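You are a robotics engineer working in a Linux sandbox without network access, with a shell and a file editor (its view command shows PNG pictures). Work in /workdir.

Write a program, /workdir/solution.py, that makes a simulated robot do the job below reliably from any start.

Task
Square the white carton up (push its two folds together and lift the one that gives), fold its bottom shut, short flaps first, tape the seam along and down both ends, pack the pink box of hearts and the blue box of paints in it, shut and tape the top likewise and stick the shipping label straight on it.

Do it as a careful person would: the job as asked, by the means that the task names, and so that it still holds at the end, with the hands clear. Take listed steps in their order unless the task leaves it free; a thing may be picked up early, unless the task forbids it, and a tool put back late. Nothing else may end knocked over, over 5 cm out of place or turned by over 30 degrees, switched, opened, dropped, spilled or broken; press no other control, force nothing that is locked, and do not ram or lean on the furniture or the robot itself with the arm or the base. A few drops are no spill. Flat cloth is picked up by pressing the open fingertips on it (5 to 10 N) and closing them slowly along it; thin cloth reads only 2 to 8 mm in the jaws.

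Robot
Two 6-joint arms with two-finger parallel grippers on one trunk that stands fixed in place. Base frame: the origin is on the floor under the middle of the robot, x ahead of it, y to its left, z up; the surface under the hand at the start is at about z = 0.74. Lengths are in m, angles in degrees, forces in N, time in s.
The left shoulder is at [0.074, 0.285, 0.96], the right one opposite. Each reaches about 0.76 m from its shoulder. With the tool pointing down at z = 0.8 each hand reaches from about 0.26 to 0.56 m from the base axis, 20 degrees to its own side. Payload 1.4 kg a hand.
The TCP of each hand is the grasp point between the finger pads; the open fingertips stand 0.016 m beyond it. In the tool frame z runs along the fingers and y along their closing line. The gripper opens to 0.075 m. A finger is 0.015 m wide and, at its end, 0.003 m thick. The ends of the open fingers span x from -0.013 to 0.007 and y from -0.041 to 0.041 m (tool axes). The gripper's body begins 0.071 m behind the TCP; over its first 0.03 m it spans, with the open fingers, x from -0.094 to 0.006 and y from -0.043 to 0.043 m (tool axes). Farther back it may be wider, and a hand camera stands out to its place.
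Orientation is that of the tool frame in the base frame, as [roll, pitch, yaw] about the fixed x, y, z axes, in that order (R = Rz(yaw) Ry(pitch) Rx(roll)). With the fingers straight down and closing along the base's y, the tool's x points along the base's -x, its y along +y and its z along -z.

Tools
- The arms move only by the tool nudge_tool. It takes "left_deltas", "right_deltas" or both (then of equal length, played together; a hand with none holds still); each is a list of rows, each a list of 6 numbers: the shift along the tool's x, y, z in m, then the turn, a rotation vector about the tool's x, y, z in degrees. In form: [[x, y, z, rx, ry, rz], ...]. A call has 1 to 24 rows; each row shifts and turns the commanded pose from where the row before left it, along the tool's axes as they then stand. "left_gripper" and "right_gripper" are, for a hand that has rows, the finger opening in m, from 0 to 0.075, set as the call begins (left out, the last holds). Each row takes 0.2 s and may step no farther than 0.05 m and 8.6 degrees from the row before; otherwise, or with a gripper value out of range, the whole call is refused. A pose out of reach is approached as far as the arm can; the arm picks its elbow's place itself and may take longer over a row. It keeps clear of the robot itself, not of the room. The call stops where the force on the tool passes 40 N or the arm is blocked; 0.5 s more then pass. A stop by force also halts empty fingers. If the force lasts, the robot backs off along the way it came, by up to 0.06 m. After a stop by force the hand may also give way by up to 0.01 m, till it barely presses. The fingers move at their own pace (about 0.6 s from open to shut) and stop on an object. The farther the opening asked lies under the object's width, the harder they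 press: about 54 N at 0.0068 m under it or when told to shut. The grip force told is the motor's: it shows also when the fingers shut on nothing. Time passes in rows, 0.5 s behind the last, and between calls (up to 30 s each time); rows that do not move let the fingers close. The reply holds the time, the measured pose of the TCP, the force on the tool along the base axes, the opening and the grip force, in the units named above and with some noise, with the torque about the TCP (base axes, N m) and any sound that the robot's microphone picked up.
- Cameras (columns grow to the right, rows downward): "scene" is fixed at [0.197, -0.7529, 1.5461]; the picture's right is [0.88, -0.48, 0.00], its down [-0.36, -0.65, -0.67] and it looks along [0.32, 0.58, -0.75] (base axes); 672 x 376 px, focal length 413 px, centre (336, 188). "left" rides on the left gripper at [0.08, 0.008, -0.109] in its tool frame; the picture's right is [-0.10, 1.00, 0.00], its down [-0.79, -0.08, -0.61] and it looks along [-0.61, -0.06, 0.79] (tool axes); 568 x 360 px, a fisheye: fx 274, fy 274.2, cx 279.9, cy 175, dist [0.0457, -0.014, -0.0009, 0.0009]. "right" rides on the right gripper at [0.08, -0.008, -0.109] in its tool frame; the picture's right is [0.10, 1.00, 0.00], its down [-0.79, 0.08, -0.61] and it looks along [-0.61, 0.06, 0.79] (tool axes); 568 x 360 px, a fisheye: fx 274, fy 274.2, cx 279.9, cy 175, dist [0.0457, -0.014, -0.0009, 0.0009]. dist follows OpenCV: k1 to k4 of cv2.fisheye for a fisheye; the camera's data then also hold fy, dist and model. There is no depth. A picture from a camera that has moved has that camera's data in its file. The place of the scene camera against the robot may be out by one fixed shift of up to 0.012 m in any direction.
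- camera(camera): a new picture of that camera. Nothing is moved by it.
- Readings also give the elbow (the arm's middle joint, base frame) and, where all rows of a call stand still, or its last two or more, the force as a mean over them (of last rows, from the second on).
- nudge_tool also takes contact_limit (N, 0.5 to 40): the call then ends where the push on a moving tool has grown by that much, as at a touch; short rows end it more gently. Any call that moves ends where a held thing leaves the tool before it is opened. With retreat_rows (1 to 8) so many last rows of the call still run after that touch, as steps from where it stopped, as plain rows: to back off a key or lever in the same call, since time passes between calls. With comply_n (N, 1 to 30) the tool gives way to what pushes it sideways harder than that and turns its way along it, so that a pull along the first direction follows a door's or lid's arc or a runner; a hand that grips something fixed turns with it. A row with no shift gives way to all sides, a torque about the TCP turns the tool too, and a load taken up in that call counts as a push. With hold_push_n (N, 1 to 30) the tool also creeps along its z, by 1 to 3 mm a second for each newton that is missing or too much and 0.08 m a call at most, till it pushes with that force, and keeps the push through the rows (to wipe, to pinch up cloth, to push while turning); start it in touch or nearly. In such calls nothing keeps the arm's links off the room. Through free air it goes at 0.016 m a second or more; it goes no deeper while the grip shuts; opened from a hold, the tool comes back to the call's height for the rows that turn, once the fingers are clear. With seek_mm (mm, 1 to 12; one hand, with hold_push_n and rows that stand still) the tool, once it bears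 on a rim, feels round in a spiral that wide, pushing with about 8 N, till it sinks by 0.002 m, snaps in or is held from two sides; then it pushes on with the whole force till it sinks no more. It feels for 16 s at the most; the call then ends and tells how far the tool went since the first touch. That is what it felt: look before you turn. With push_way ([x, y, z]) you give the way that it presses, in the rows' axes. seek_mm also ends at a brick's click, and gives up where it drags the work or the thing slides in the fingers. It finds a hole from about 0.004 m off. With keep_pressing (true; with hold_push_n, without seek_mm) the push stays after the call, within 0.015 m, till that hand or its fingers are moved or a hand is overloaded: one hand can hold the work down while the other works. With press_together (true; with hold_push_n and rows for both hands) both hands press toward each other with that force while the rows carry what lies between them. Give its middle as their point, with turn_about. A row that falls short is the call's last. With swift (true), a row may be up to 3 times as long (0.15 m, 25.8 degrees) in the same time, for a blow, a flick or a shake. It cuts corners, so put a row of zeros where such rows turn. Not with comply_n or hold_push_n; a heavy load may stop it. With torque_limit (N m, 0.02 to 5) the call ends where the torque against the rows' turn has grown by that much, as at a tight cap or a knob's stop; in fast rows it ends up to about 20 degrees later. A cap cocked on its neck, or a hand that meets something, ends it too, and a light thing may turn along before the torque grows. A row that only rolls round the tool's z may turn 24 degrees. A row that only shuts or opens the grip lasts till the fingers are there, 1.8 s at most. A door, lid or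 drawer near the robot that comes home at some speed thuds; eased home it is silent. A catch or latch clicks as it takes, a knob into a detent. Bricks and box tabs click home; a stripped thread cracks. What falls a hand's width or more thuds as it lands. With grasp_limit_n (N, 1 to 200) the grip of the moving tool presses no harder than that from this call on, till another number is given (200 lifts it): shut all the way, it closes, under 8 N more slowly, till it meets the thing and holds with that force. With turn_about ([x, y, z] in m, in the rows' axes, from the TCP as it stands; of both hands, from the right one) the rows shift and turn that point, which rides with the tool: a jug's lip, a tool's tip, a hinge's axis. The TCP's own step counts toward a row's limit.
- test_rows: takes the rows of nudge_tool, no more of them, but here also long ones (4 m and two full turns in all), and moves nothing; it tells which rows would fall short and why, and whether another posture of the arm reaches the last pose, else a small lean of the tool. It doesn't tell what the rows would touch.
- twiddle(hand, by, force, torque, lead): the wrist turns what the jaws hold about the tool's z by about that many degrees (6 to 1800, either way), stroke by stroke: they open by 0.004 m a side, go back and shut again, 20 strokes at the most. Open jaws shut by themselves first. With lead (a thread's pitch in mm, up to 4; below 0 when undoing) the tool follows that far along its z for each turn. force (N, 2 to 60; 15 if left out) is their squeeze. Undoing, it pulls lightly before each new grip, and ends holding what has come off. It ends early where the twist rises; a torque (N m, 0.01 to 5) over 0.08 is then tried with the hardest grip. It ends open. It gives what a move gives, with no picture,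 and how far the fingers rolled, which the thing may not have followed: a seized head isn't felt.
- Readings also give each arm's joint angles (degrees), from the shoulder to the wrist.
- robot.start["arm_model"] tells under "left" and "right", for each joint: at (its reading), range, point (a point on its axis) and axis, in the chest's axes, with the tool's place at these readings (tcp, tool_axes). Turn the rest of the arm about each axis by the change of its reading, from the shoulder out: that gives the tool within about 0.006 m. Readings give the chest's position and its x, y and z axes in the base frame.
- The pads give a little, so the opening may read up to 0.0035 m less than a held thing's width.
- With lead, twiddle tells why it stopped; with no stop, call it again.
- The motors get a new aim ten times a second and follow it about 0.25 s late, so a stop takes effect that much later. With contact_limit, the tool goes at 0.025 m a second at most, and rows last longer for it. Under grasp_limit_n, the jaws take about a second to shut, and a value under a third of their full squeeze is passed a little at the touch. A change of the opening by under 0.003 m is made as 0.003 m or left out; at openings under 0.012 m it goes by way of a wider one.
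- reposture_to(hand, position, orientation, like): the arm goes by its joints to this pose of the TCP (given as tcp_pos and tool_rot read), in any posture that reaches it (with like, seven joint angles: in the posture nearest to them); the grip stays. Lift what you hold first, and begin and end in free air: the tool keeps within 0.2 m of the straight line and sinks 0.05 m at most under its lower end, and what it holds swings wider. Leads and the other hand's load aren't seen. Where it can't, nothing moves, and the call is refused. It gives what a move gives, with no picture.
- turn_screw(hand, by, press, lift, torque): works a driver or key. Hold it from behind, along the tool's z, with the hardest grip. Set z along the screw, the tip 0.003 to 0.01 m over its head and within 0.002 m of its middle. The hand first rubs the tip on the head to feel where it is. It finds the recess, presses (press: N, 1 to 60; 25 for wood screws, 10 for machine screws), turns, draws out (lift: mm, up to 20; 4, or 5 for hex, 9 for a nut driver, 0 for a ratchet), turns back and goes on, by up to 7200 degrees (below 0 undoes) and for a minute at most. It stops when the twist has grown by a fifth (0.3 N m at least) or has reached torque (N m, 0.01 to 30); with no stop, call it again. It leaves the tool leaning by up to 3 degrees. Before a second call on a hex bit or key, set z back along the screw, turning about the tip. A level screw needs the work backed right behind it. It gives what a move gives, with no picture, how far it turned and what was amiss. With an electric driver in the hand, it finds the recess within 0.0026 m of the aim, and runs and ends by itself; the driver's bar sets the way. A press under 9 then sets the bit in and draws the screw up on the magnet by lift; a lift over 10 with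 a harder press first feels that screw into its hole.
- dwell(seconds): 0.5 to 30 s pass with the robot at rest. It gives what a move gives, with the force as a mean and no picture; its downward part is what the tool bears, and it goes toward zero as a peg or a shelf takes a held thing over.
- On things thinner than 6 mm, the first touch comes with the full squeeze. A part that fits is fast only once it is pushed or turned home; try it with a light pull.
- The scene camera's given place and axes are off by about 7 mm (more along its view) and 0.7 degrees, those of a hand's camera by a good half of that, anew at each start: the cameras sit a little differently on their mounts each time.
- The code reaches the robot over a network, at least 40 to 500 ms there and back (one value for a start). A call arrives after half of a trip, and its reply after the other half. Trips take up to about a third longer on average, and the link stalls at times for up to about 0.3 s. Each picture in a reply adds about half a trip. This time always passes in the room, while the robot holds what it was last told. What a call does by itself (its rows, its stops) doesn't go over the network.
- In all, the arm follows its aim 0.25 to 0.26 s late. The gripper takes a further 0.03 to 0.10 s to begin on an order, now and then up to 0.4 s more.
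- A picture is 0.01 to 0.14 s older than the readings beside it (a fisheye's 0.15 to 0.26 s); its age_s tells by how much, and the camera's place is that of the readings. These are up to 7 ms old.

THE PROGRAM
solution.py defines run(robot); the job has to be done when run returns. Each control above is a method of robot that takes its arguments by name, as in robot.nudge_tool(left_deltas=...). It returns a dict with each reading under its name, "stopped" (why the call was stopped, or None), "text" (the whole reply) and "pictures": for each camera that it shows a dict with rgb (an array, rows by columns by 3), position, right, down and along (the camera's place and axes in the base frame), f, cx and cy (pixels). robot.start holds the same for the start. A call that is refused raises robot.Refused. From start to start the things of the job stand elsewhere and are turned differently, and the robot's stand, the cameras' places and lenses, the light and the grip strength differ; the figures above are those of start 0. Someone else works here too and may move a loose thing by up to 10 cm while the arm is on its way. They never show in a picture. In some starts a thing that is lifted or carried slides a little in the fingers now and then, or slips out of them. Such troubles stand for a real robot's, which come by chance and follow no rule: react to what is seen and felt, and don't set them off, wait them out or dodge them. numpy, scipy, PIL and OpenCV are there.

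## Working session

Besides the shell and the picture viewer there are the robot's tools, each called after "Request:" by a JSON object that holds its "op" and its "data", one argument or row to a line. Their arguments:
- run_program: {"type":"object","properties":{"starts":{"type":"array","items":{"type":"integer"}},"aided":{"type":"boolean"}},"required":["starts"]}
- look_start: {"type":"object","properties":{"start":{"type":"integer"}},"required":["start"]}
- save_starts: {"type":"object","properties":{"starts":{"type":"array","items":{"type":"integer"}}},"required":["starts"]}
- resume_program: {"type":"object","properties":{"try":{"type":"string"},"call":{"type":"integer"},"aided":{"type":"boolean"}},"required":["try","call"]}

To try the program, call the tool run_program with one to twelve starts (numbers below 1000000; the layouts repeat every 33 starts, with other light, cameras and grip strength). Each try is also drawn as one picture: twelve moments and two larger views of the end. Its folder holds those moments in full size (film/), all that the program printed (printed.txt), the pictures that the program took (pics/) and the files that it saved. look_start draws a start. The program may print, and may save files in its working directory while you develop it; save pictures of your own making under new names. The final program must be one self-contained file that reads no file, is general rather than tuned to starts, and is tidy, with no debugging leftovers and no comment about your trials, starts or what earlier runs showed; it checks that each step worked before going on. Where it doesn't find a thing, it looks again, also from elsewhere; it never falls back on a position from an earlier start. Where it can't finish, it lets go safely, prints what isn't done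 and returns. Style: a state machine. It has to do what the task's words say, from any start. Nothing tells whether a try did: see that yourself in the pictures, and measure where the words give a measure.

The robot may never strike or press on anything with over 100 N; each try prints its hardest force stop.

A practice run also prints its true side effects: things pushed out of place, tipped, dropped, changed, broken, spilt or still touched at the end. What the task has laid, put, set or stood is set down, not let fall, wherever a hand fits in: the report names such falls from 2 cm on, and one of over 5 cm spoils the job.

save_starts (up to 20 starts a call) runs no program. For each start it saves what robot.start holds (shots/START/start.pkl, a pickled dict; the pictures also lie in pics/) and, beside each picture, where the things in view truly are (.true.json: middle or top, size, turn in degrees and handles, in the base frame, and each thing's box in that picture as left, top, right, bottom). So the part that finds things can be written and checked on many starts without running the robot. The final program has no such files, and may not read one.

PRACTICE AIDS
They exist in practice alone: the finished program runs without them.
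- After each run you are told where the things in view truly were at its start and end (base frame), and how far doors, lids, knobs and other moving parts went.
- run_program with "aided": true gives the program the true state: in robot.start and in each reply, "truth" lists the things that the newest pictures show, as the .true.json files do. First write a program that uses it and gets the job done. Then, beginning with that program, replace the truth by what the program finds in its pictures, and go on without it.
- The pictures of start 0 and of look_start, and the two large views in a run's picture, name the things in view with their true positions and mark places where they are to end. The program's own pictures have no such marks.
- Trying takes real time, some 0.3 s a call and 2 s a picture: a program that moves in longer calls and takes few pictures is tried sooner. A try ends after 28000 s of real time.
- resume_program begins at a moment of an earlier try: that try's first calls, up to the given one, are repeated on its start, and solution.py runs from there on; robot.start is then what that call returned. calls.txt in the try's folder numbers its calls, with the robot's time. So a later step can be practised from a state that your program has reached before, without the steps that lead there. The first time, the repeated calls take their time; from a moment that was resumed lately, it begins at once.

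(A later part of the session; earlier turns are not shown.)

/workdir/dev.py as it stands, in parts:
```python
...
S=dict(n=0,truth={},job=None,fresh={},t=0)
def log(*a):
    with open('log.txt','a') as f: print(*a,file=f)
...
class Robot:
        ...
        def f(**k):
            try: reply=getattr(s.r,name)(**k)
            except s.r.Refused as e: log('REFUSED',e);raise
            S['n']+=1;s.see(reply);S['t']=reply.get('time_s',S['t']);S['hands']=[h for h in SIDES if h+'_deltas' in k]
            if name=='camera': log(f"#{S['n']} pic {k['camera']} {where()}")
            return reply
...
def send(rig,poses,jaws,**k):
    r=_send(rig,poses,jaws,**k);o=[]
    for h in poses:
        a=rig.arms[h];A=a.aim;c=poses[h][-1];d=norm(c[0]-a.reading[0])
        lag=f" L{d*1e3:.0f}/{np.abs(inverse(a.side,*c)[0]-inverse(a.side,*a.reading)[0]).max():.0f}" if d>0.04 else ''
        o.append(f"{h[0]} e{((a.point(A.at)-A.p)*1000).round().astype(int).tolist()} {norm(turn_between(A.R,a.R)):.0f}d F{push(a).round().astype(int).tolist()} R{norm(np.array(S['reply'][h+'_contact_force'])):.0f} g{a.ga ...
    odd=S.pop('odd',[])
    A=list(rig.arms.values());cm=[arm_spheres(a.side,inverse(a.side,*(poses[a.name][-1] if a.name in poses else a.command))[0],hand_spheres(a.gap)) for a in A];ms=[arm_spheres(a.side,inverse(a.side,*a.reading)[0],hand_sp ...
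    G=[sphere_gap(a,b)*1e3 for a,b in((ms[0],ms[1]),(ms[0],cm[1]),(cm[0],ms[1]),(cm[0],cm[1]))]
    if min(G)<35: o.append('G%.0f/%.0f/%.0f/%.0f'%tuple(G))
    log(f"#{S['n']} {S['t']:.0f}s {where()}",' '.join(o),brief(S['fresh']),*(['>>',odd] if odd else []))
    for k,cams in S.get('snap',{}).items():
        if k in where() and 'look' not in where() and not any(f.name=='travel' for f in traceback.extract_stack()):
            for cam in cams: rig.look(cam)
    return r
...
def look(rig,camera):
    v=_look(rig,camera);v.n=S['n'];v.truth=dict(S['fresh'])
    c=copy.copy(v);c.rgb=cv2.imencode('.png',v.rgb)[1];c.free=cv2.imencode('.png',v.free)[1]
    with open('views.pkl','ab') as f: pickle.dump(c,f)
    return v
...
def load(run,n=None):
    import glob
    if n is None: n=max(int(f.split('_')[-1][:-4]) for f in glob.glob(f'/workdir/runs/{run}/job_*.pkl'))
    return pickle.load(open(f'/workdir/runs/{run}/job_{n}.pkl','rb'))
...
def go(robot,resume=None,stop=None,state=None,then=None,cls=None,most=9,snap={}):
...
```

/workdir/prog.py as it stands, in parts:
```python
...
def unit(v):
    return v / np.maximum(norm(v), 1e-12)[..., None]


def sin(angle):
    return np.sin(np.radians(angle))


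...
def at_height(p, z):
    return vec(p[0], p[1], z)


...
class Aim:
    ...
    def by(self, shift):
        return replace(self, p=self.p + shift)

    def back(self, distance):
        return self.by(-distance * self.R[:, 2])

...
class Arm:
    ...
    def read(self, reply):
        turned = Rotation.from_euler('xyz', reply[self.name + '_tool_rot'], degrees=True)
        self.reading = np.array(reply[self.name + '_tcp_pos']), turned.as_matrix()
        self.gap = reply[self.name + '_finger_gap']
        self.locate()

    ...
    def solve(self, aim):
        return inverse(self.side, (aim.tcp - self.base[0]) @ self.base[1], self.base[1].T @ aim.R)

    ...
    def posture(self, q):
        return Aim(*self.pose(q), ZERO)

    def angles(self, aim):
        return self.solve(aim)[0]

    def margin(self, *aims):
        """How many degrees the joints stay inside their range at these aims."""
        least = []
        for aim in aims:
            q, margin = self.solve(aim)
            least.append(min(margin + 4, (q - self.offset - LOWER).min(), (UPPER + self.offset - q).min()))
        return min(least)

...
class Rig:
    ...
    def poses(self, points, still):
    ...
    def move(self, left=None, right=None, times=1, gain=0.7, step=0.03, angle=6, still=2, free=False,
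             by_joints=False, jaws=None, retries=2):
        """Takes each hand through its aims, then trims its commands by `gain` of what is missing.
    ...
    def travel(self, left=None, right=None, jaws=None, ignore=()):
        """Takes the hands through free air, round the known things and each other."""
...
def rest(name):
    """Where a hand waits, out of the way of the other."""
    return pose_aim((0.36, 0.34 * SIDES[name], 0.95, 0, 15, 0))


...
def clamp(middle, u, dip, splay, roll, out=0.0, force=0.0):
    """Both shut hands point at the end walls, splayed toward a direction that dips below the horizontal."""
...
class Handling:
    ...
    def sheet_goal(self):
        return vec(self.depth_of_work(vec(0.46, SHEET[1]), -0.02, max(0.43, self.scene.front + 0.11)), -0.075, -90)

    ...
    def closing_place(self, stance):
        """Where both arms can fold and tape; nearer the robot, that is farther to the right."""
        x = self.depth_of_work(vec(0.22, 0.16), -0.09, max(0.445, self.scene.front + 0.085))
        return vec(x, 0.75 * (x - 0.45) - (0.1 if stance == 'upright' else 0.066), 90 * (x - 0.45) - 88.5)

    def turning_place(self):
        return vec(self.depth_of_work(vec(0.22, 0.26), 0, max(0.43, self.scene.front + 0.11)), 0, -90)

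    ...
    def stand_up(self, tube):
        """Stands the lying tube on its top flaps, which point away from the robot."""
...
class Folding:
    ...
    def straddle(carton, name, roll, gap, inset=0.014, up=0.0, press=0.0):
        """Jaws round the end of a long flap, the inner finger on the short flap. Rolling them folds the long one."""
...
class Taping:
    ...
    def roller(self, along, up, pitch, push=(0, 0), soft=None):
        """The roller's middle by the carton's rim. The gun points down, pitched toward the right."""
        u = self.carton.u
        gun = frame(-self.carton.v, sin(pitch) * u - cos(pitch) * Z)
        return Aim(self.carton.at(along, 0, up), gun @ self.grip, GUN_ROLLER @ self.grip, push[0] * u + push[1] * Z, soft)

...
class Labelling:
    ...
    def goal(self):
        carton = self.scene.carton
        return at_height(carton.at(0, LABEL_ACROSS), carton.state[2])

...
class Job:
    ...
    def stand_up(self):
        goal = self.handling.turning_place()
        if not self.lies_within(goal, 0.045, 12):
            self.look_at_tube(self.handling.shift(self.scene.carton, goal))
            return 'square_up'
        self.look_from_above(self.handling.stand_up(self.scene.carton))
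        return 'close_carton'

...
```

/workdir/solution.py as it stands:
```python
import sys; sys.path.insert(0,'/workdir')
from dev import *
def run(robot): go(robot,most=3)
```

View /workdir/runs/089_start5/film.png

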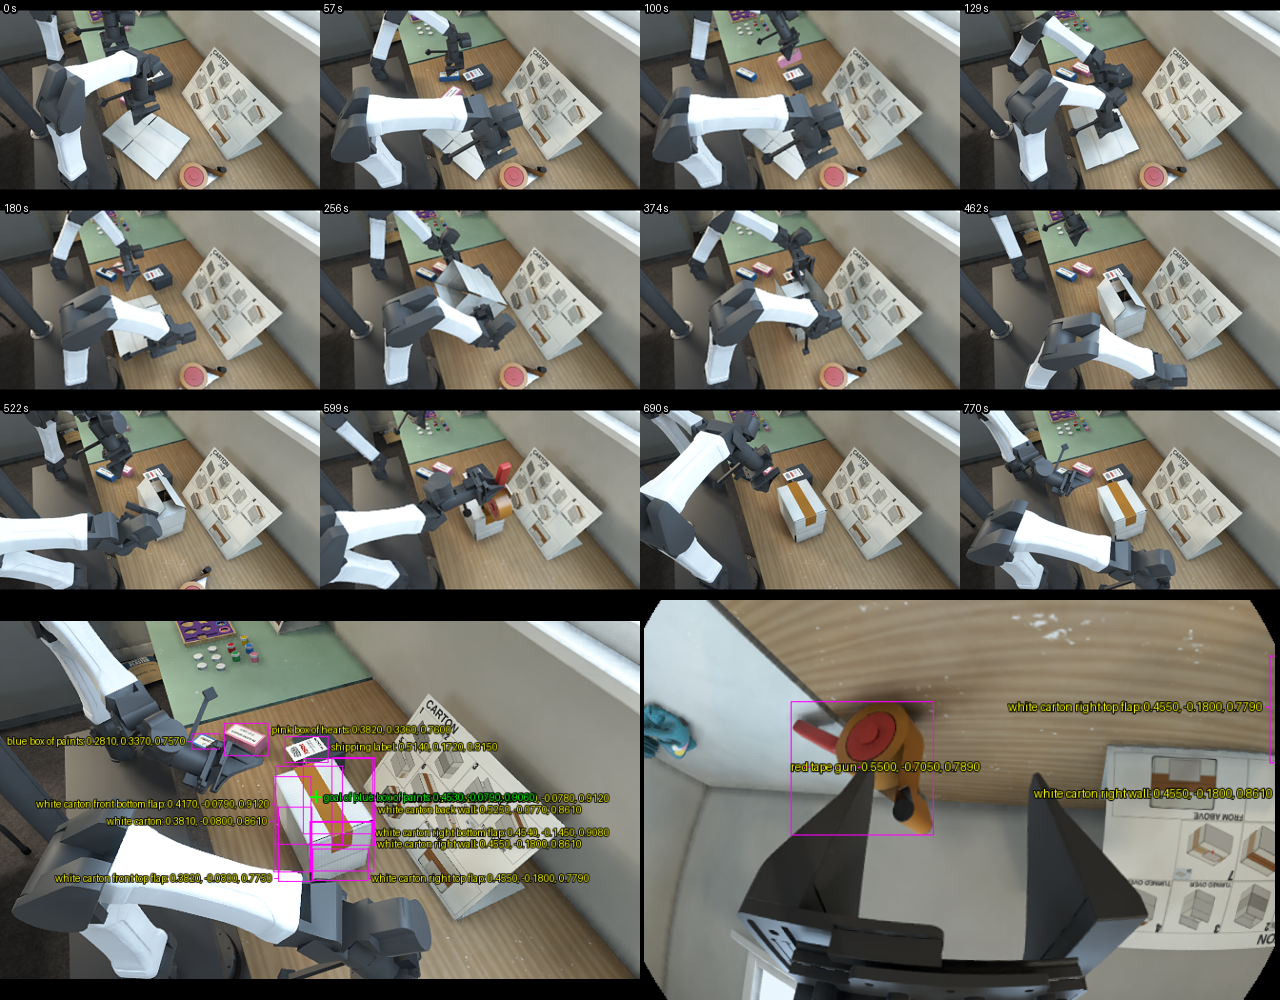

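```bash
cd /workdir && ./lt 268 301 089_start5 | cut -c1-330; echo; ./lt 345 353 089_start5; echo; ./lt 284 294 089_start1; grep -h "held thing" runs/089_*/log.txt | cut -c1-420
```

```text
#268 483s take_gun:2350 l e[0 0 -1] 0d F[0 0 1] R1 g60 Bb=45 Fb=46 Lb=86 Rb=86 |384 -73 861 y-89
#271 pick:1502 r e[0 2 0] 1d F[0 0 1] R1 g60 Bb=45 Fb=46 Lb=86 Rb=86 |384 -73 861 y-89
#274 r e[1 3 -1] 0d F[0 0 1] R1 g60 Bb=45 Fb=46 Lb=86 Rb=86 |384 -73 861 y-89
#275 r e[-2 3 -1] 1d F[0 0 1] R0 g60 Bb=45 Fb=46 Lb=86 Rb=86 |384 -73 861 y-89
#276 r e[-1 1 0] 0d F[0 0 1] R3 g60 Bb=45 Fb=46 Lb=86 Rb=86 |384 -73 861 y-89
#277 pick:1510 r e[0 1 1] 0d F[0 0 0] R3 g22 Bb=45 Fb=46 Lb=86 Rb=86 |384 -73 861 y-89
#278 r e[0 3 3] 0d F[0 0 -1] R5 g22 Bb=45 Fb=46 Lb=86 Rb=86 |384 -73 861 y-89
== #278 502s tape
#279 hold_flaps:2071 r e[-14 -58 -75] 86d F[0 1 -3] R1 g0 L334/60 Bb=45 Fb=46 Lb=86 Rb=86 |384 -73 861 y-89 >> ['stopped in row 11 (right hand): the held thing left the tool; the commanded pose is now the measured one']
!! SETBACK Slipped the gun slipped out of the hand [('tape',2358),('lay',2135),('hold_flaps',2071),('travel',639),('move',515),('after_stop',532)]
== #279 506s recover
#280 draw_back:552 l e[0 0 0] 0d F[0 0 0] R0 g60 r e[1 0 1] 0d F[0 0 0] R0 g26 Bb=45 Fb=46 Lb=86 Rb=86 |384 -73 861 y-89
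#281 512s recover:2438 l e[-1 -1 -1] 0d F[0 0 1] R2 g60 r e[-3 2 -1] 1d F[0 0 0] R2 g26 Bb=45 Fb=46 Lb=86 Rb=86 |384 -73 861 y-89
#283 look_again:1366 l e[-1 -2 -1] 0d F[0 0 1] R4 g75 Bb=45 Fb=46 Lb=86 Rb=86 |384 -73 861 y-89
#285 look_again:1366 r e[0 0 3] 1d F[1 0 0] R3 g75 Bb=45 Fb=46 Lb=86 Rb=86 |384 -73 861 y-89
   fit card slr s0.57 [451,-70,-87,90,-2,-8,-1,6] +- [0.5,0.4,0.4,0.4]
   fit card slr s0.64 [451,-70,-87,90,10,62,24,14] +- [0.4,0.4,0.4,0.4]
   fit card slr s0.64 [451,-70,-87,90,59,62,24,18] +- [0.5,0.4,0.4,0.4]
   fit card slr s0.70 [452,-70,-87,90,86,85,25,46] +- [0.4,0.4,0.4,0.4]
   fit card slr s0.77 [452,-70,-87,90,89,89,45,46] +- [0.5,0.4,0.4,0.4]
   fit card slr s0.60 [451,-70,-87,90,89,90,83,86] +- [0.4,0.4,0.4,0.4]
#289 look_again:1366 r e[0 3 0] 1d F[-1 -1 1] R2 g75 Bb=45 Fb=46 Lb=86 Rb=86 |384 -73 861 y-89
== #290 526s close_carton
   leeway 3.24 slant 8 pitch 85 hold [-0.041  0.004  0.003] [ 0.25 -0.34 -0.91]
== #290 526s take_gun
#291 535s take_gun:2350 l e[-1 1 -2] 0d F[0 0 1] R2 g75 Bb=45 Fb=46 Lb=86 Rb=86 |384 -73 861 y-89
#292 pick:1502 r e[4 2 0] 1d F[-1 0 1] R4 g60 Bb=45 Fb=46 Lb=86 Rb=86 |384 -73 861 y-89
#295 r e[-2 3 -2] 1d F[0 0 1] R2 g60 Bb=45 Fb=46 Lb=86 Rb=86 |384 -73 861 y-89
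#296 r e[0 3 -2] 1d F[0 0 1] R2 g60 Bb=45 Fb=46 Lb=86 Rb=86 |384 -73 861 y-89
#297 r e[4 -3 3] 1d F[0 0 1] R3 g60 Bb=45 Fb=46 Lb=86 Rb=86 |384 -73 861 y-89
#298 pick:1510 r e[2 -3 3] 1d F[0 0 0] R3 g22 Bb=45 Fb=46 Lb=86 Rb=86 |384 -73 861 y-89
#299 r e[2 2 -1] 1d F[0 0 1] R5 g22 Bb=45 Fb=46 Lb=86 Rb=86 |384 -73 861 y-89
== #299 545s tape
#301 hold_flaps:2071 r e[-3 0 2] 0d F[3 1 -2] R3 g22 L44/8 Bb=45 Fb=46 Lb=86 Rb=86 |384 -73 861 y-89

#346 down_left_wall:2121 l e[-1 -4 -2] 1d F[0 0 1] R3 g0 |382 -74 861 y-90
#347 cut:2127 r e[-4 -2 -5] 1d F[1 0 -1] R6 g22 |381 -80 861 y-89
#348 cut:2130 r e[-1 0 -5] 1d F[1 0 -1] R6 g22 L49/4 |381 -80 861 y-89
#349 cut:2130 r e[-1 2 -1] 0d F[1 0 0] R6 g22 L47/3 |381 -80 861 y-89 >> ['heard: snap']
#351 put:1530 r e[141 -61 262] 61d F[-3 2 -1] R1 g0 L315/30  |381 -80 861 y-89 >> ['stopped in row 24 (right hand): the held thing left the tool; the commanded pose is now the measured one']
!! SETBACK Slipped the gun slipped out of the hand [('tape',2359),('put_down',1539),('put',1530),('travel',639),('move',515),('after_stop',532)]
== #351 671s recover
#352 draw_back:552 l e[0 0 0] 0d F[0 0 0] R1 g26 r e[1 0 4] 1d F[0 0 0] R1 g26  |381 -80 861 y-89
#353 678s recover:2438 l e[-1 0 -2] 0d F[0 0 1] R4 g26 r e[0 1 -2] 1d F[0 0 1] R4 g26 |381 -80 861 y-89

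#285 pick:1502 r e[0 1 -1] 0d F[0 0 1] R2 g60 Bb=46 Fb=48 Lb=87 Rb=87 |366 -72 861 y-90
#288 r e[2 -1 0] 0d F[0 0 0] R1 g60 Bb=46 Fb=48 Lb=87 Rb=87 |366 -72 861 y-90
#289 r e[0 1 0] 0d F[0 0 0] R1 g60 Bb=46 Fb=48 Lb=87 Rb=87 |366 -72 861 y-90
#290 r e[0 1 0] 0d F[0 0 0] R0 g60 Bb=46 Fb=48 Lb=87 Rb=87 |366 -72 861 y-90
#291 pick:1510 r e[0 1 0] 0d F[0 0 0] R1 g22 Bb=46 Fb=48 Lb=87 Rb=87 |366 -72 861 y-90
#292 r e[-2 4 -1] 0d F[0 0 0] R6 g22 Bb=46 Fb=48 Lb=87 Rb=87 |366 -72 861 y-90
== #292 517s tape
#293 hold_flaps:2071 r e[1 -31 -45] 57d F[1 1 -4] R2 g0 L240/38 Bb=46 Fb=48 Lb=87 Rb=87 |366 -72 861 y-90 >> ['stopped in row 17 (right hand): the held thing left the tool; the commanded pose is now the measured one']
!! SETBACK Slipped the gun slipped out of the hand [('tape',2358),('lay',2135),('hold_flaps',2071),('travel',639),('move',515),('after_stop',532)]
== #293 521s recover
#294 draw_back:552 l e[0 0 0] 0d F[0 0 0] R1 g26 r e[1 -1 2] 1d F[0 0 0] R1 g26 Bb=46 Fb=48 Lb=87 Rb=87 |366 -72 861 y-90
#57 96s shift/put:1530 l e[47 -244 122] 91d F[0 1 1] R1 g40 L280/111 BW=178 |342 -257 742 y-59 t0 >> ['heard: thud', 'stopped in row 10 (left hand): the held thing left the tool; the commanded pose is now the measured one']
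#445 813s pick/go:1492 l e[-4 -1 -1] 0d F[0 1 -5] R1 g36 BW=91 Fb=90 Lb=90 Rb=90 Lt=-2 |454 21 792 y-89 t90 >> ['stopped in row 4 (left hand): the held thing left the tool; the commanded pose is now the measured one']
#293 521s lay/hold_flaps:2071 r e[1 -31 -45] 57d F[1 1 -4] R2 g0 L240/38 BW=90 Bb=46 Fb=48 Lb=87 Rb=87 |366 -72 861 y-90 t90 >> ['stopped in row 17 (right hand): the held thing left the tool; the commanded pose is now the measured one']
#279 506s lay/hold_flaps:2071 r e[-14 -58 -75] 86d F[0 1 -3] R1 g0 L334/60 Bb=45 Fb=46 Lb=86 Rb=86 |384 -73 861 y-89 t90 >> ['stopped in row 11 (right hand): the held thing left the tool; the commanded pose is now the measured one']
#351 671s put_down/put:1530 r e[141 -61 262] 61d F[-3 2 -1] R1 g0 L315/30  |381 -80 861 y-89 t90 >> ['stopped in row 24 (right hand): the held thing left the tool; the commanded pose is now the measured one']
```

```bash
cd /workdir && ls runs/089_start5 | head -50 | tr '\n' ' '; sed -n '277,280p;349,352p' runs/089_start5/calls.txt | cut -c1-400
```

```text
calls.txt film film.png job_0.pkl job_112.pkl job_130.pkl job_147.pkl job_164.pkl job_182.pkl job_204.pkl job_222.pkl job_232.pkl job_249.pkl job_267.pkl job_278.pkl job_279.pkl job_28.pkl job_290.pkl job_299.pkl job_351.pkl job_375.pkl job_397.pkl job_47.pkl job_66.pkl job_79.pkl log.txt pics printed.txt solution.py views.pkl 277 501.0 s nudge_tool
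278 502.5 s nudge_tool
279 505.9 s nudge_tool
280 507.6 s nudge_tool
349 658.4 s nudge_tool
350 665.2 s nudge_tool
351 670.8 s nudge_tool
352 672.4 s nudge_tool
```

```bash
cd /workdir && python3 -c "
from dev import *
for n in (278,279,290,351,397):
    j,s,T=load('089_start5',n);print(n,T['red tape gun'] if n==397 else {k:T['red tape gun'][k] for k in('centre','yaw','tilt','foot_top_z')}, j.right.p)
j,s,T=load('089_start1',305);print({k:T['red tape gun'][k] for k in('centre','yaw','tilt','foot_top_z')})
"; cat src/e_things.py | head -90
```

```text
278 {'centre': [0.311, -0.485, 0.815], 'yaw': 64.0, 'tilt': 0, 'foot_top_z': [0.785, 0.845]} [ 0.301 -0.536  0.817]
279 {'centre': [0.412, -0.494, 0.769], 'yaw': 62.0, 'tilt': 0, 'foot_top_z': [0.74, 0.798]} [ 0.405 -0.518  0.897]
290 {'centre': [0.412, -0.494, 0.769], 'yaw': 62.0, 'tilt': 0, 'foot_top_z': [0.74, 0.798]} [ 0.262 -0.458  0.929]
351 {'centre': [0.559, -0.706, 0.791], 'yaw': 85.0, 'tilt': 85, 'foot_top_z': [0.675, 0.907]} [ 0.541 -0.607  1.076]
397 {'name': 'red tape gun', 'centre': [0.55, -0.705, 0.789], 'size': [0.307, 0.125, 0.058], 'yaw': 89.0, 'tilt': 90, 'foot_top_z': [0.676, 0.903], 'handles': [[0.548, -0.799, 0.772]]} [ 0.378 -0.472  0.923]
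{'centre': [0.507, -0.482, 0.769], 'yaw': 134.0, 'tilt': 0, 'foot_top_z': [0.74, 0.798]}


# ---------------------------------------------------------------- the things

LENGTH, WIDTH, HEIGHT, CARD = 0.2, 0.14, 0.1, 0.0035
LONG_FLAP, SHORT_FLAP = 0.07, 0.066
SHEET = vec(LENGTH + WIDTH + CARD, HEIGHT + 2 * LONG_FLAP, 0.011)
BOXES = {'pink box': (vec(0.115, 0.055, 0.04), 'red'), 'blue box': (vec(0.12, 0.048, 0.035), 'blue')}
PACKING_ORDER = list(BOXES)
LABEL = vec(0.1, 0.06, 0)
FEEDER = vec(0.12, 0.118, 0.075)
FEEDER_BEHIND_LABEL = 0.033

# The gun's frame has its origin where the handle is gripped, x toward the roller and z up as it lies.
GUN_HEIGHT = TABLE + 0.029
GUN_ROLLER, GUN_ROLL = vec(0.192, -0.029, 0), vec(0.088, 0.0275, 0)
GUN_FACES = np.vstack([box_faces((-0.1, -0.0105, -0.015), (0.027, 0.0105, 0.015)),
                       disc_faces(GUN_ROLL + 0.025 * Z, 0.037)])


def block_at(place, size, shift=ZERO):
    """The block of a thing that stands on the table, reaching down into it."""
    return Block(at_height(place, TABLE + size[2] - 0.2) + turn(Z, place[2]) @ shift, at_height(size, 0.4), place[2])


def anywhere(points):
    return (np.abs(points[..., 1] + 0.1) < 0.65) & (points[..., 0] < 0.78)


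def near(place, distance):
    return lambda points: norm(points[..., :2] - place[:2]) < distance


def sheet_shape(place):
    """The two upper panels of the flat carton."""
    left, crease, right = vec(-SHEET[0] / 2, 0, 0.006), vec(WIDTH - SHEET[0] / 2, 0, 0.011), vec(SHEET[0] / 2, 0, 0.011)
    half = SHEET[1] / 2 * Y
    return posed(np.array([quad(left, half, crease - left), quad(crease, half, right - crease)]) + TABLE * Z, place)


def find_sheet(views, allowed):
    """The flat carton's middle, and the bearing from its short upper panel to its long one."""
    slit = np.array([(u, w * side, TABLE + 0.01) for u in np.linspace(-0.036, -0.024, 9)
                     for w in np.linspace(0.06, 0.11, 10) for side in (1, -1)])

    def slit_darkness(found):
        points = posed(slit, found.state)
        shades = [view.sample(view.rgb, view.project(points))[view.shows(points), 1] for view in views]
        return np.mean([1 - np.percentile(s, 15) / np.percentile(s, 85) for s in shades if len(s) > 40] or 0)

    guess = search(views, [('white', TABLE + 0.01, rectangle(*SHEET[:2], 0.03))], 0.25, allowed)
    return max((fit(sheet_shape, guess - flip * Z, (0.01, 0.01, 4), views, 'white') for flip in (0, 180)),
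               key=slit_darkness)


def box_shape(name, base=TABLE):
    size = BOXES[name][0]
    return lambda place: posed(box_faces((*-size[:2] / 2, base), (*size[:2] / 2, base + size[2])), place)


def find_box(name, views, allowed):
    size, colour = BOXES[name]

    def border(along, across):
        return rectangle(*size[:2] + 0.004, 0.03)(along, across) - 2 * within(along, across, *size[:2] - 0.012)

    layers = [(colour, TABLE + size[2] - 0.002, border), ('white', TABLE + size[2], rectangle(*size[:2] - 0.014, 0.008))]
    return fit(box_shape(name), search(views, layers, 0.1, allowed), (0.008, 0.008, 8), views, colour)


def gun_shape(place):
    return posed(GUN_FACES + GUN_HEIGHT * Z, place)


def find_gun(views, allowed):
    def core(along, across):
        radius = np.hypot(along - GUN_ROLL[0], across - GUN_ROLL[1])
        return 2.0 * (radius < 0.036) - (radius < 0.054)

    layers = [('red', GUN_HEIGHT + 0.026, core),
              ('red', GUN_HEIGHT + 0.012, lambda along, across: rectangle(0.12, 0.026)(along + 0.038, across))]
    return fit(gun_shape, search(views, layers, 0.15, allowed, range(0, 360, 5)), (0.008, 0.008, 5), views, 'red')


def label_shape(z):
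    return lambda place: posed(box_faces((*-LABEL[:2] / 2, z), (*LABEL[:2] / 2, z))[-1:], place)


def find_label(views, allowed):
    """The label on its feeder: its middle, and the bearing from its free end into the feeder."""
```

```bash
cd /workdir && cat dryrun.py; cat > t25.py <<'E'
from dev import *
j,s,T=load('089_start3',184)
c=j.scene.carton;print(c.state,j.right.offset,j.left.offset)
F=Folding
for name,arm in j.rig.arms.items():
  for lab,a in (('trav',F.straddle(c,name,0,0.05,0.025,0.045).back(0.02).by(0.055*Z)),('above',F.straddle(c,name,0,0.05,0.025,0.045)),('r0',F.straddle(c,name,0,0.022)),('r40',F.straddle(c,name,40,0.022)),('r76',F.straddle(c,name,76,0.022)),('out',F.straddle(c,name,10,0.058,0.042,0.02).back(0.025).by(0.08*Z))):
    print(name,lab,a.p.round(2),arm.solve(a)[0].round(0),round(arm.solve(a)[1],1),round(arm.margin(a),1))
print(j.right.q,j.left.q)
E
python3 t25.py
```

```text
"kinematic dry run over true layouts"
from prog import *
import prog,pickle,lay,sys,time
np.set_printoptions(precision=3,suppress=True,linewidth=200)
F=pickle.load(open('found.pkl','rb'))
def layout(s):
    k=[r for r in F if r.endswith(f'start{s}')]
    if k: return F[k[0]]
    T=lay.load(s);c=T.get('white carton') or dict(centre=[0.47,-0.12,0],yaw=-100);tp={'sheet':vec(*(c['centre']+0.07*heading(c['yaw']))[:2],c['yaw'])}
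    for n,k in(('pink box','pink box of hearts'),('blue box','blue box of paints'),('label','shipping label')): tp[n]=vec(*T[k]['centre'][:2],T[k]['yaw']+90)
    g=T.get('red tape gun') or dict(centre=[c['centre'][0]+0.05,c['centre'][1]-0.35,0],yaw=10)
    tp['gun']=vec(*(g['centre']+turn(Z,g['yaw'])@vec(-0.057,-0.016,0))[:2],g['yaw'])
    fr=min(0.35,tp['label'][0]-0.36)
    return tp,(fr,min(0.54,tp['label'][1]+0.35)),Block(vec(fr+0.5,-0.2,TABLE),vec(0.14,0.44,0.54))
class Dry(Rig):
    worst=[]
    def send(s,poses,jaws,**k):
        for n in poses:
            a=s.arms[n];a.q=a.angles(a.aim);a.p,a.R=a.pose(a.q);a.command=a.reading=(a.p,a.R)
        for n,g in jaws.items(): s.arms[n].gap=max(g,0.05 if k.get('grasp_limit_n')==15 else 0.021*('grasp_limit_n' in k))
        import traceback
        fr=[f for f in traceback.extract_stack() if f.filename.endswith('prog.py') and f.name not in('send','move','travel','grip','go','roll','<genexpr>')][-1]
        for n in poses:
            a=s.arms[n];sp=a.spheres()[6:];o={k:(b.distance(sp[:,:3])-sp[:,3]).min() for k,b in s.obstacles.items() if k not in('carton','sheet')}
            o['table']+=0.012;o['arm']=sphere_gap(a.spheres(),s.other(a).spheres())-0.02
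            s.log.append((f'{fr.name}:{fr.lineno}',n[0],a.margin(a.aim),o))
def make(s):
    class R: start=pickle.load(open(f'shots/{s}/start.pkl','rb'))
    job=Job(R);job.rig.__class__=Dry;job.rig.log=[];tp,tb,lf=layout(s);sc=job.scene;sc.front,sc.left_end=tb
    for n,p in tp.items(): sc.note(n,p)
    job.rig.obstacles['leaflet']=lf
    sc.find=lambda n,*a,**k: sc.places[n]
    def measure(e,*a,**k): sc.note_carton(e[0]);return e[0]
    sc.surveyed=True;sc.in_carton=lambda n,a:sc.packed.append(n) or True;sc.views_of_ends=lambda:[];prog.tape_lengths=lambda c,v:vec(.05,.2,.05)
    sc.measure=measure
    return job
def report(job,skip=()):
    L=job.rig.log;m=min(L,key=lambda l:l[2]);o=f'margin {m[2]:.0f} {m[1]} {m[0]}'
    for k in sorted({k for l in L for k in l[3]}):
        c=[l for l in L if k in l[3] and not any(l[0].startswith(a) and k.startswith(b) for a,b in skip)]
        if not c: continue
        m=min(c,key=lambda l:l[3][k])
        if m[3][k]<0.006: o+=f' | {k} {m[3][k]*1e3:.0f} {m[1]} {m[0]}'
    return o
if __name__=='__main__':
  for s in map(int,sys.argv[2:]) if sys.argv[2:] else range(33):
    job=make(s);st='clear_work_place';seq=[];t=time.time()
    try:
        while st and st!=sys.argv[1] and len(seq)<60: seq.append(st);st=job.enter(st)
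    except Setback as e: print('SETBACK',st,e)
    P=job.scene.places
    print(s,'%.0fs'%(time.time()-t),seq.count('clear_work_place')-1,seq.count('place_sheet')-1,np.round([job.scene.front,job.scene.left_end],2),*(P[k].round(2) for k in('sheet','pink box','blue box')),report(job,[('pick','pink'),('pick','blue'),('pick','gun'),('let_go','table'),('pick','table')]))
[  0.448  -0.072 -83.264  86.029  62.221  56.101  -0.565   0.026] [ 0.009  0.981  0.005  0.319  1.749 -2.287] [ 0.423  0.467 -0.036 -1.656  0.839  0.225]
left trav [0.48 0.05 1.02] [ 17.  30.  79.  27.  32. -41.] 29.5 28.7
left above [0.48 0.03 0.96] [ 19.  34.  87.  12.  33. -38.] 31.1 30.2
left r0 [0.49 0.03 0.91] [ 19.  37.  93.   3.  33. -38.] 31.2 30.3
left r40 [0.49 0.03 0.92] [ 22.  29. 109. -12.  40. -68.] 38.2 37.3
left r76 [0.49 0.03 0.92] [ 24.  26. 120. -25.  47. -98.] 20.0 19.7
left out [0.46 0.05 1.02] [ 18.  24.  87.  23.  33. -48.] 31.3 30.4
right trav [ 0.42 -0.2   1.02] [ -2.  26.  80.  95.  24. -96.] -7.2 -6.9
right above [ 0.41 -0.18  0.96] [  1.  25.  95.  75.  23. -89.] 13.2 13.5
right r0 [ 0.4  -0.18  0.91] [  1.  29. 100.  66.  23. -90.] 20.9 19.2
right r40 [ 0.4  -0.18  0.92] [  1.  34.  93.  68.  23. -65.] 20.3 19.2
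right r76 [ 0.4  -0.18  0.92] [  0.  41.  87.  70.  23. -31.] 18.4 18.7
right out [ 0.43 -0.2   1.02] [ -2.  29.  75.  98.  24. -97.] -10.2 -9.8
[13.488 11.954 87.229 54.501 94.924  9.41 ] [22.694 17.934 88.743 45.771 79.949 31.997]
```

```bash
cd /workdir && cat > t25.py <<'E'
from dev import *
for run,n in (('089_start6',155),('089_start7',149),('089_start5',130)):
  j,s,T=load(run,n);H=j.handling
  c=j.scene.carton;print(run,c.state[:4],'turn',H.turning_place(),'close',H.closing_place('bottom up'),'sheet',H.sheet_goal(),j.scene.places['sheet'],j.scene.front,j.scene.places['label'])
  def tumble(carton,grasp,poses,goal,height,lift):
    landing,u=at_height(goal.state,height),goal.u;print(' goal',goal.state[:4])
    for share,pose in list(zip(np.linspace(0,1,len(poses)),poses))[::5]:
        A=clamp(at_height(grasp+share*(landing-grasp),height+lift),unit(carton.u+share*(u-carton.u)),*pose,0,7)
        print('  ',share,*[(a.solve(A[k])[0].round(0).astype(int).tolist(),round(float(a.margin(A[k])))) for k,a in j.rig.arms.items()])
    A=clamp(grasp,carton.u,*poses[0]);print('   g',*[(a.solve(A[k])[0].round(0).astype(int).tolist(),round(float(a.margin(A[k])))) for k,a in j.rig.arms.items()])
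  H.tumble=tumble;H.stand_up(c)
E
python3 t25.py; ./lt 130 147 089_start5 | cut -c1-170;  ./lt 64 72 089_start6 | cut -c1-330
```

```text
089_start6 [  0.369   0.016 -99.426  83.709] turn [  0.355   0.    -90.   ] close [  0.405  -0.1   -92.55 ] sheet [  0.365  -0.075 -90.   ] [  0.346  -0.066 -95.121] 0.2520000000000001 [  0.56    0.016 -15.475]
 goal [  0.355  -0.04  -90.     83.709]
   0.0 ([3, 18, 135, 11, 12, -129], -9) ([14, 11, 165, -66, 35, -73], 10)
   0.5 ([9, 13, 141, -17, 17, -55], 16) ([4, 7, 151, -30, 21, -46], 18)
   1.0 ([13, 17, 141, -31, 23, 1], 22) ([-3, 19, 128, 19, 14, -39], 11)
   g ([3, 36, 137, -9, 12, -129], -9) ([14, 47, 162, -98, 35, -73], -6)
089_start7 [  0.388  -0.028 -86.127  88.45 ] turn [  0.395   0.    -90.   ] close [  0.445  -0.07  -88.95 ] sheet [  0.415  -0.075 -90.   ] [  0.389  -0.076 -86.366] 0.24800000000000014 [  0.608   0.065 -23.639]
 goal [  0.395  -0.04  -90.     88.45 ]
   0.0 ([15, 17, 155, -59, 30, -76], 21) ([0, 15, 139, 0, 13, -119], -1)
   0.5 ([13, 17, 142, -39, 26, -37], 25) ([-1, 16, 131, 11, 14, -77], 12)
   1.0 ([11, 24, 129, -24, 22, -1], 21) ([-2, 23, 121, 20, 14, -37], 12)
   g ([15, 45, 152, -84, 31, -76], 6) ([0, 34, 141, -21, 13, -120], -2)
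089_start5 [  0.349  -0.03  -91.684  89.723] turn [  0.42   0.   -90.  ] close [  0.445  -0.07  -88.95 ] sheet [  0.34   -0.075 -90.   ] [  0.342  -0.083 -91.165] 0.1920000000000001 [0.507 0.176 4.916]
 goal [  0.42   -0.04  -90.     89.723]
   0.0 ([14, 11, 159, -50, 24, -83], 17) ([0, 2, 160, -26, 16, -100], 12)
   0.5 ([12, 14, 142, -31, 23, -43], 21) ([-1, 11, 138, 1, 15, -69], 10)
   1.0 ([10, 26, 124, -18, 21, -4], 19) ([-3, 27, 114, 24, 14, -39], 10)
   g ([14, 41, 158, -79, 24, -83], 6) ([0, 33, 161, -59, 16, -100], 12)
   fit card slr s0.82 [349,-30,-92,90,0,0,0,0] +- [0.7,0.4,0.3,0.4]
== #130 205s square_up
== #130 205s stand_up
#132 tumble:1848 r e[-3 -2 0] 1d F[6 7 -3] R2 g0 |353 -31 742 y-92 t0
#134 tumble:1848 l e[-1 2 -6] 1d F[2 -3 -2] R2 g0 |353 -31 742 y-92 t0
#135 tumble:1849 l e[2 3 -3] 1d F[2 -4 -1] R2 g0 r e[2 -2 0] 1d F[1 2 0] R2 g0 |353 -31 742 y-92 t0
#136 tumble:1849 l e[-3 0 0] 0d F[1 -2 0] R3 g0 r e[-3 1 -1] 1d F[1 1 0] R2 g0 |353 -31 742 y-92 t0
#137 tumble:1851 l e[3 1 0] 1d F[1 -7 0] R7 g0 r e[-3 1 -1] 1d F[1 4 0] R5 g0 |359 -30 742 y-94 t0
#138 tumble:1851 l e[2 1 0] 1d F[1 -10 0] R8 g0 r e[3 1 3] 0d F[0 6 1] R7 g0 |362 -30 743 y-92 t1
#139 tumble:1856 l e[0 1 -1] 0d F[2 -11 -1] R7 g0 r e[1 0 4] 1d F[-1 6 -1] R5 g0 |359 -32 757 y-92 t2
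#140 tumble:1858 l e[6 2 1] 2d F[1 -9 0] R6 g0 r e[-1 3 1] 1d F[1 7 0] R8 g0 |430 1 757 y-93 t2
#141 tumble:1860 l e[4 1 -2] 1d F[0 -8 0] R9 g0 r e[-2 2 1] 1d F[1 8 0] R6 g0 |427 0 754 y-92 t4
#142 tumble:1860 l e[6 1 7] 2d F[1 -10 -1] R11 g0 r e[2 2 6] 2d F[0 7 -1] R10 g0 |435 0 742 y-92 t0
#143 tumble:1861 l e[1 2 -5] 0d F[1 -2 -1] R3 g0 r e[3 2 2] 1d F[-2 -2 0] R2 g0 |434 0 742 y-91 t0
#144 tumble:1862 l e[1 -1 -1] 0d F[-2 2 1] R3 g0 r e[-1 1 0] 0d F[-1 -1 1] R2 g0 |434 0 742 y-91 t0
   fit card slr s0.84 [431,2,-90,89,0,0,0,0] +- [0.6,0.7,0.4,0.4]
== #147 243s square_up
== #147 243s stand_up
== #64 110s clear_work_place
== #64 110s place_sheet
#66 slide_sheet:1756 l e[2 -6 4] 1d F[0 0 0] R4 g0 r e[-2 -1 -3] 0d F[0 0 2] R1 g0 BW=178
   fit white slr s0.70 [386,-250,89] +- [0.6,0.5,0.3]
   fit white slr s0.83 [385,-248,-93] +- [0.6,0.5,0.2]
#70 slide_sheet:1760 l e[0 1 -1] 0d F[0 0 0] R4 g0 r e[-4 0 -3] 1d F[0 0 2] R0 g0 BW=178 |382 -179 742 y-94 t0
#71 slide_sheet:1761 l e[-2 1 3] 1d F[1 -1 -8] R14 g0 L54/3 r e[-3 -1 3] 1d F[1 0 -8] R10 g0 BW=178 |382 -179 742 y-94 t0
#72 slide_sheet:1762 l e[13 -27 3] 1d F[0 0 -3] R9 g0 L72/10 r e[5 -25 3] 3d F[-2 6 -13] R11 g0 BW=178 |314 -36 742 y-91 t0 >> ["left hand out of reach,approached as far as the arm can: row 14 (row 14: the arm would meet the robot
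!! SETBACK Setback a hand fell short of its way [('place_sheet',2269),('slide_sheet',1762),('move',515),('after_stop',539)]
== #72 126s recover
```

```bash
cd /workdir && python3 - <<'E'
import re
s=open('dev.py').read()
s=s.replace("""    odd=S.pop('odd',[])
""","""    for h in poses:
        a=rig.arms[h];k={'gun':'red tape gun','pink box':'pink box of hearts','blue box':'blue box of paints'}.get(a.load and a.load.name)
        if k in S['fresh']:
            t=S['fresh'][k];f=lambda p:((np.array(p)-a.p)@a.R*1e3).round().astype(int).tolist()
            o.append(('H%s'%f(t['centre'])+('%s'%f(t['handles'][0]) if t.get('handles') else '')).replace(', ',' '))
    odd=S.pop('odd',[])
""")
open('dev.py','w').write(s)
E
cat > solution.py <<'E'
import sys; sys.path.insert(0,'/workdir')
from dev import *
def then(job):
    rig=job.rig;rig.travel(left=rest('left'));rig.look('right')
    t=job.taping;home=job.right.aim
    try:
      for k in range(10):
        rig.travel(right=t.roller(0.2,0.03,-15));rig.travel(right=t.roller(-0.17,0.11,26));rig.travel(right=home)
    except Setback as e: log('!!',e)
    rig.look('scene');rig.look('right')
def run(robot): go(robot,resume=('089_start5',299),stop='tape',then=then)
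E
cat rs
```

```text
#!/bin/bash
# ./rs run call [extra go() arguments]
cat > solution.py <<F
import sys; sys.path.insert(0,'/workdir')
from ${M:-dev} import *
def run(robot): go(robot,${1:+resume=('$1',$2),}$3)
F
```

Request:
{"op": "resume_program", "data": {
  "try": "089_start5",
  "call": 299,
  "aided": true
}}

```text
start 5: the program ran to its end; ended at 573 s after 9 calls; force stops 0; side effects: none; picture: runs/090_start5/film.png
truly, at the start (base frame, m): white carton middle [0.321, -0.073, 0.742], turned -63.0 degrees; pink box of hearts middle [0.363, 0.114, 0.76], turned 124.0 degrees; white carton inside top [0.281, -0.093, 0.813], turned -63.0 degrees; blue box of paints middle [0.402, 0.269, 0.757], turned -107.0 degrees; shipping label middle [0.514, 0.172, 0.815], turned -85.0 degrees; white carton front bottom flap middle [0.244, -0.112, 0.742], turned to 0.0 degrees (shut 90.0, open 0.0); white carton back wall middle [0.385, -0.197, 0.751], turned to 178.0 degrees (shut 90.0, open 0.0); white carton back bottom flap middle [0.309, -0.236, 0.751], turned to 0.0 degrees (shut 90.0, open 0.0); white carton left bottom flap middle [0.234, -0.084, 0.748], turned to 0.0 degrees (shut 90.0, open 0.0); white carton left wall middle [0.307, -0.046, 0.748], turned to 2.0 degrees (shut 90.0, open 0.0); white carton front top flap middle [0.397, -0.033, 0.742], turned to 0.0 degrees (shut 90.0, open 0.0); white carton left top flap middle [0.38, -0.008, 0.748], turned to 0.0 degrees (shut 90.0, open 0.0); white carton back top flap middle [0.462, -0.157, 0.751], turned to 0.0 degrees (shut 90.0, open 0.0); red tape gun middle [0.426, -0.415, 0.769], turned 19.0 degrees; label feeder middle [0.547, 0.175, 0.777], turned -85.0 degrees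; carton leaflet middle [0.728, -0.168, 0.873], turned -89.0 degrees
truly, at the end (base frame, m): white carton middle [0.384, -0.073, 0.861], turned -89.0 degrees; pink box of hearts middle [0.382, 0.336, 0.76], turned 35.0 degrees; white carton inside top [0.455, -0.071, 0.906], turned -89.0 degrees; blue box of paints middle [0.281, 0.337, 0.757], turned -144.0 degrees; shipping label middle [0.514, 0.172, 0.815], turned -85.0 degrees; red tape gun middle [0.511, -0.522, 0.769], turned 95.0 degrees; label feeder middle [0.547, 0.175, 0.777], turned -85.0 degrees; white carton left wall middle [0.453, 0.031, 0.861], turned to 89.8 degrees (shut 90.0, open 0.0); white carton left bottom flap middle [0.454, -0.005, 0.911], turned to 86.3 degrees (shut 90.0, open 0.0); white carton right wall middle [0.458, -0.173, 0.861], turned to 89.8 degrees (shut 90.0, open 0.0); white carton left top flap middle [0.453, 0.03, 0.779], turned to 1.2 degrees (shut 90.0, open 0.0); white carton right top flap middle [0.458, -0.173, 0.779], turned to 0.0 degrees (shut 90.0, open 0.0); white carton right bottom flap middle [0.457, -0.137, 0.911], turned to 86.3 degrees (shut 90.0, open 0.0); white carton front bottom flap middle [0.409, -0.072, 0.937], turned to 45.7 degrees (shut 90.0, open 0.0); white carton back bottom flap middle [0.502, -0.07, 0.937], turned to 45.4 degrees (shut 90.0, open 0.0)
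truly, parts that move: white carton front bottom flap turns from 90 (shut) to 0 (open) degrees: 0 at the start, 0 to 90.3 on the way, 45.7 at the end; white carton back wall turns from 90 (shut) to 0 (open) degrees: 178 at the start, 45 to 178 on the way, 90.2 at the end; white carton back bottom flap turns from 90 (shut) to 0 (open) degrees: 0 at the start, -0.3 to 90.3 on the way, 45.4 at the end; white carton left bottom flap turns from 90 (shut) to 0 (open) degrees: 0 at the start, 0 to 121.9 on the way, 86.3 at the end; white carton left wall turns from 90 (shut) to 0 (open) degrees: 2 at the start, 2 to 135.1 on the way, 89.8 at the end; white carton front top flap turns from 90 (shut) to 0 (open) degrees: 0 at the start, -0.9 to 2.2 on the way, 1.1 at the end; white carton left top flap turns from 90 (shut) to 0 (open) degrees: 0 at the start, 0 to 4.2 on the way, 1.2 at the end; white carton back top flap turns from 90 (shut) to 0 (open) degrees: 0 at the start, 0 to 3.5 on the way, 0.7 at the end
```

```bash
cd /workdir; cut -c1-260 runs/090_start5/log.txt | sed 's/BW=.*|/|/'; cat runs/090_start5/calls.txt | tail -12
```

```text
== #299 0s tape
#300 546s then:4 l e[-1 0 -1] 0d F[0 0 0] R2 g75 Bb=45 Fb=46 Lb=86 |384 -73 861 y-89 t90
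#301 pic right then:4
#303 555s then:8 r e[-3 3 -1] 1d F[0 0 0] R5 g22 L47/7 H[44 -20 2][-47 -1 13] |384 -73 861 y-89 t90
#304 562s then:8 r e[-5 2 6] 1d F[2 0 -1] R9 g22 H[49 -18 0][-43 0 12] |384 -73 861 y-89 t90
#306 572s then:8 r e[45 9 61] 18d F[-1 -2 -1] R1 g0 L78/8 H[63 40 101][-14 88 132] Bb=45 Fb=46 Lb=86 |384 -73 861 y-89 t90 >> ['stopped in row 15 (right hand): the held thing left the tool; the commanded pose is now the measured one']
!! the gun slipped out of the hand
#307 pic scene then:10
#308 pic right then:10
297 542.1 s nudge_tool
298 543.3 s nudge_tool
299 544.8 s nudge_tool
300 546.3 s nudge_tool
301 546.4 s camera
302 552.0 s nudge_tool
303 555.3 s nudge_tool
304 561.9 s nudge_tool
305 568.5 s nudge_tool
306 572.3 s nudge_tool
307 572.5 s camera
308 572.7 s camera
```

```bash
cd /workdir && cat > solution.py <<'E'
import sys; sys.path.insert(0,'/workdir')
from dev import *
def then(job):
    rig=job.rig;rig.travel(left=rest('left'));rig.look('right')
    t=job.taping;home=job.right.aim;a=job.right
    try:
      for k in range(3):
        for goal in (t.roller(0.2,0.03,-15),home):
          q0,q1=a.q,a.angles(goal)
          for s in np.linspace(0,1,7)[1:]:
            rig.move(right=a.posture(q0+s*(q1-q0)).by(0.05*np.sin(np.pi*s)*Z),free=True,by_joints=True,step=0.015,angle=3)
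    except Setback as e: log('!!',e)
    rig.look('scene');rig.look('right')
def run(robot): go(robot,resume=('089_start5',299),stop='tape',then=then)
E
```

```text
(no output)
```

Request:
{"op": "resume_program", "data": {
  "try": "089_start5",
  "call": 299,
  "aided": true
}}

```text
start 5: the program ran to its end; ended at 643 s after 40 calls; force stops 0; side effects: none; picture: runs/091_start5/film.png
truly, at the start (base frame, m): white carton middle [0.321, -0.073, 0.742], turned -63.0 degrees; pink box of hearts middle [0.363, 0.114, 0.76], turned 124.0 degrees; white carton inside top [0.281, -0.093, 0.813], turned -63.0 degrees; blue box of paints middle [0.402, 0.269, 0.757], turned -107.0 degrees; shipping label middle [0.514, 0.172, 0.815], turned -85.0 degrees; white carton front bottom flap middle [0.244, -0.112, 0.742], turned to 0.0 degrees (shut 90.0, open 0.0); white carton back wall middle [0.385, -0.197, 0.751], turned to 178.0 degrees (shut 90.0, open 0.0); white carton back bottom flap middle [0.309, -0.236, 0.751], turned to 0.0 degrees (shut 90.0, open 0.0); white carton left bottom flap middle [0.234, -0.084, 0.748], turned to 0.0 degrees (shut 90.0, open 0.0); white carton left wall middle [0.307, -0.046, 0.748], turned to 2.0 degrees (shut 90.0, open 0.0); white carton front top flap middle [0.397, -0.033, 0.742], turned to 0.0 degrees (shut 90.0, open 0.0); white carton left top flap middle [0.38, -0.008, 0.748], turned to 0.0 degrees (shut 90.0, open 0.0); white carton back top flap middle [0.462, -0.157, 0.751], turned to 0.0 degrees (shut 90.0, open 0.0); red tape gun middle [0.426, -0.415, 0.769], turned 19.0 degrees; label feeder middle [0.547, 0.175, 0.777], turned -85.0 degrees; carton leaflet middle [0.728, -0.168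, 0.873], turned -89.0 degrees
truly, at the end (base frame, m): white carton middle [0.384, -0.073, 0.861], turned -89.0 degrees; pink box of hearts middle [0.382, 0.336, 0.76], turned 35.0 degrees; white carton inside top [0.455, -0.071, 0.906], turned -89.0 degrees; blue box of paints middle [0.281, 0.337, 0.757], turned -144.0 degrees; shipping label middle [0.514, 0.172, 0.815], turned -85.0 degrees; red tape gun middle [0.491, -0.514, 0.769], turned 98.0 degrees; label feeder middle [0.547, 0.175, 0.777], turned -85.0 degrees; white carton left wall middle [0.453, 0.031, 0.861], turned to 89.8 degrees (shut 90.0, open 0.0); white carton left bottom flap middle [0.454, -0.005, 0.911], turned to 86.3 degrees (shut 90.0, open 0.0); white carton right wall middle [0.458, -0.173, 0.861], turned to 89.8 degrees (shut 90.0, open 0.0); white carton right top flap middle [0.458, -0.173, 0.779], turned to 0.0 degrees (shut 90.0, open 0.0); white carton left top flap middle [0.453, 0.03, 0.779], turned to 1.2 degrees (shut 90.0, open 0.0); white carton right bottom flap middle [0.457, -0.137, 0.911], turned to 86.3 degrees (shut 90.0, open 0.0); white carton front bottom flap middle [0.409, -0.072, 0.937], turned to 45.7 degrees (shut 90.0, open 0.0); white carton back bottom flap middle [0.502, -0.07, 0.937], turned to 45.4 degrees (shut 90.0, open 0.0)
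truly, parts that move: white carton front bottom flap turns from 90 (shut) to 0 (open) degrees: 0 at the start, 0 to 45.7 on the way, 45.7 at the end; white carton back wall turns from 90 (shut) to 0 (open) degrees: 178 at the start, 90.2 to 178 on the way, 90.2 at the end; white carton back bottom flap turns from 90 (shut) to 0 (open) degrees: 0 at the start, 0 to 45.4 on the way, 45.4 at the end; white carton left bottom flap turns from 90 (shut) to 0 (open) degrees: 0 at the start, 0 to 86.3 on the way, 86.3 at the end; white carton left wall turns from 90 (shut) to 0 (open) degrees: 2 at the start, 2 to 89.8 on the way, 89.8 at the end; white carton front top flap turns from 90 (shut) to 0 (open) degrees: 0 at the start, 0 to 0 on the way, 0 at the end; white carton left top flap turns from 90 (shut) to 0 (open) degrees: 0 at the start, 0 to 1.2 on the way, 1.2 at the end; white carton back top flap turns from 90 (shut) to 0 (open) degrees: 0 at the start, 0 to 0 on the way, 0 at the end
```

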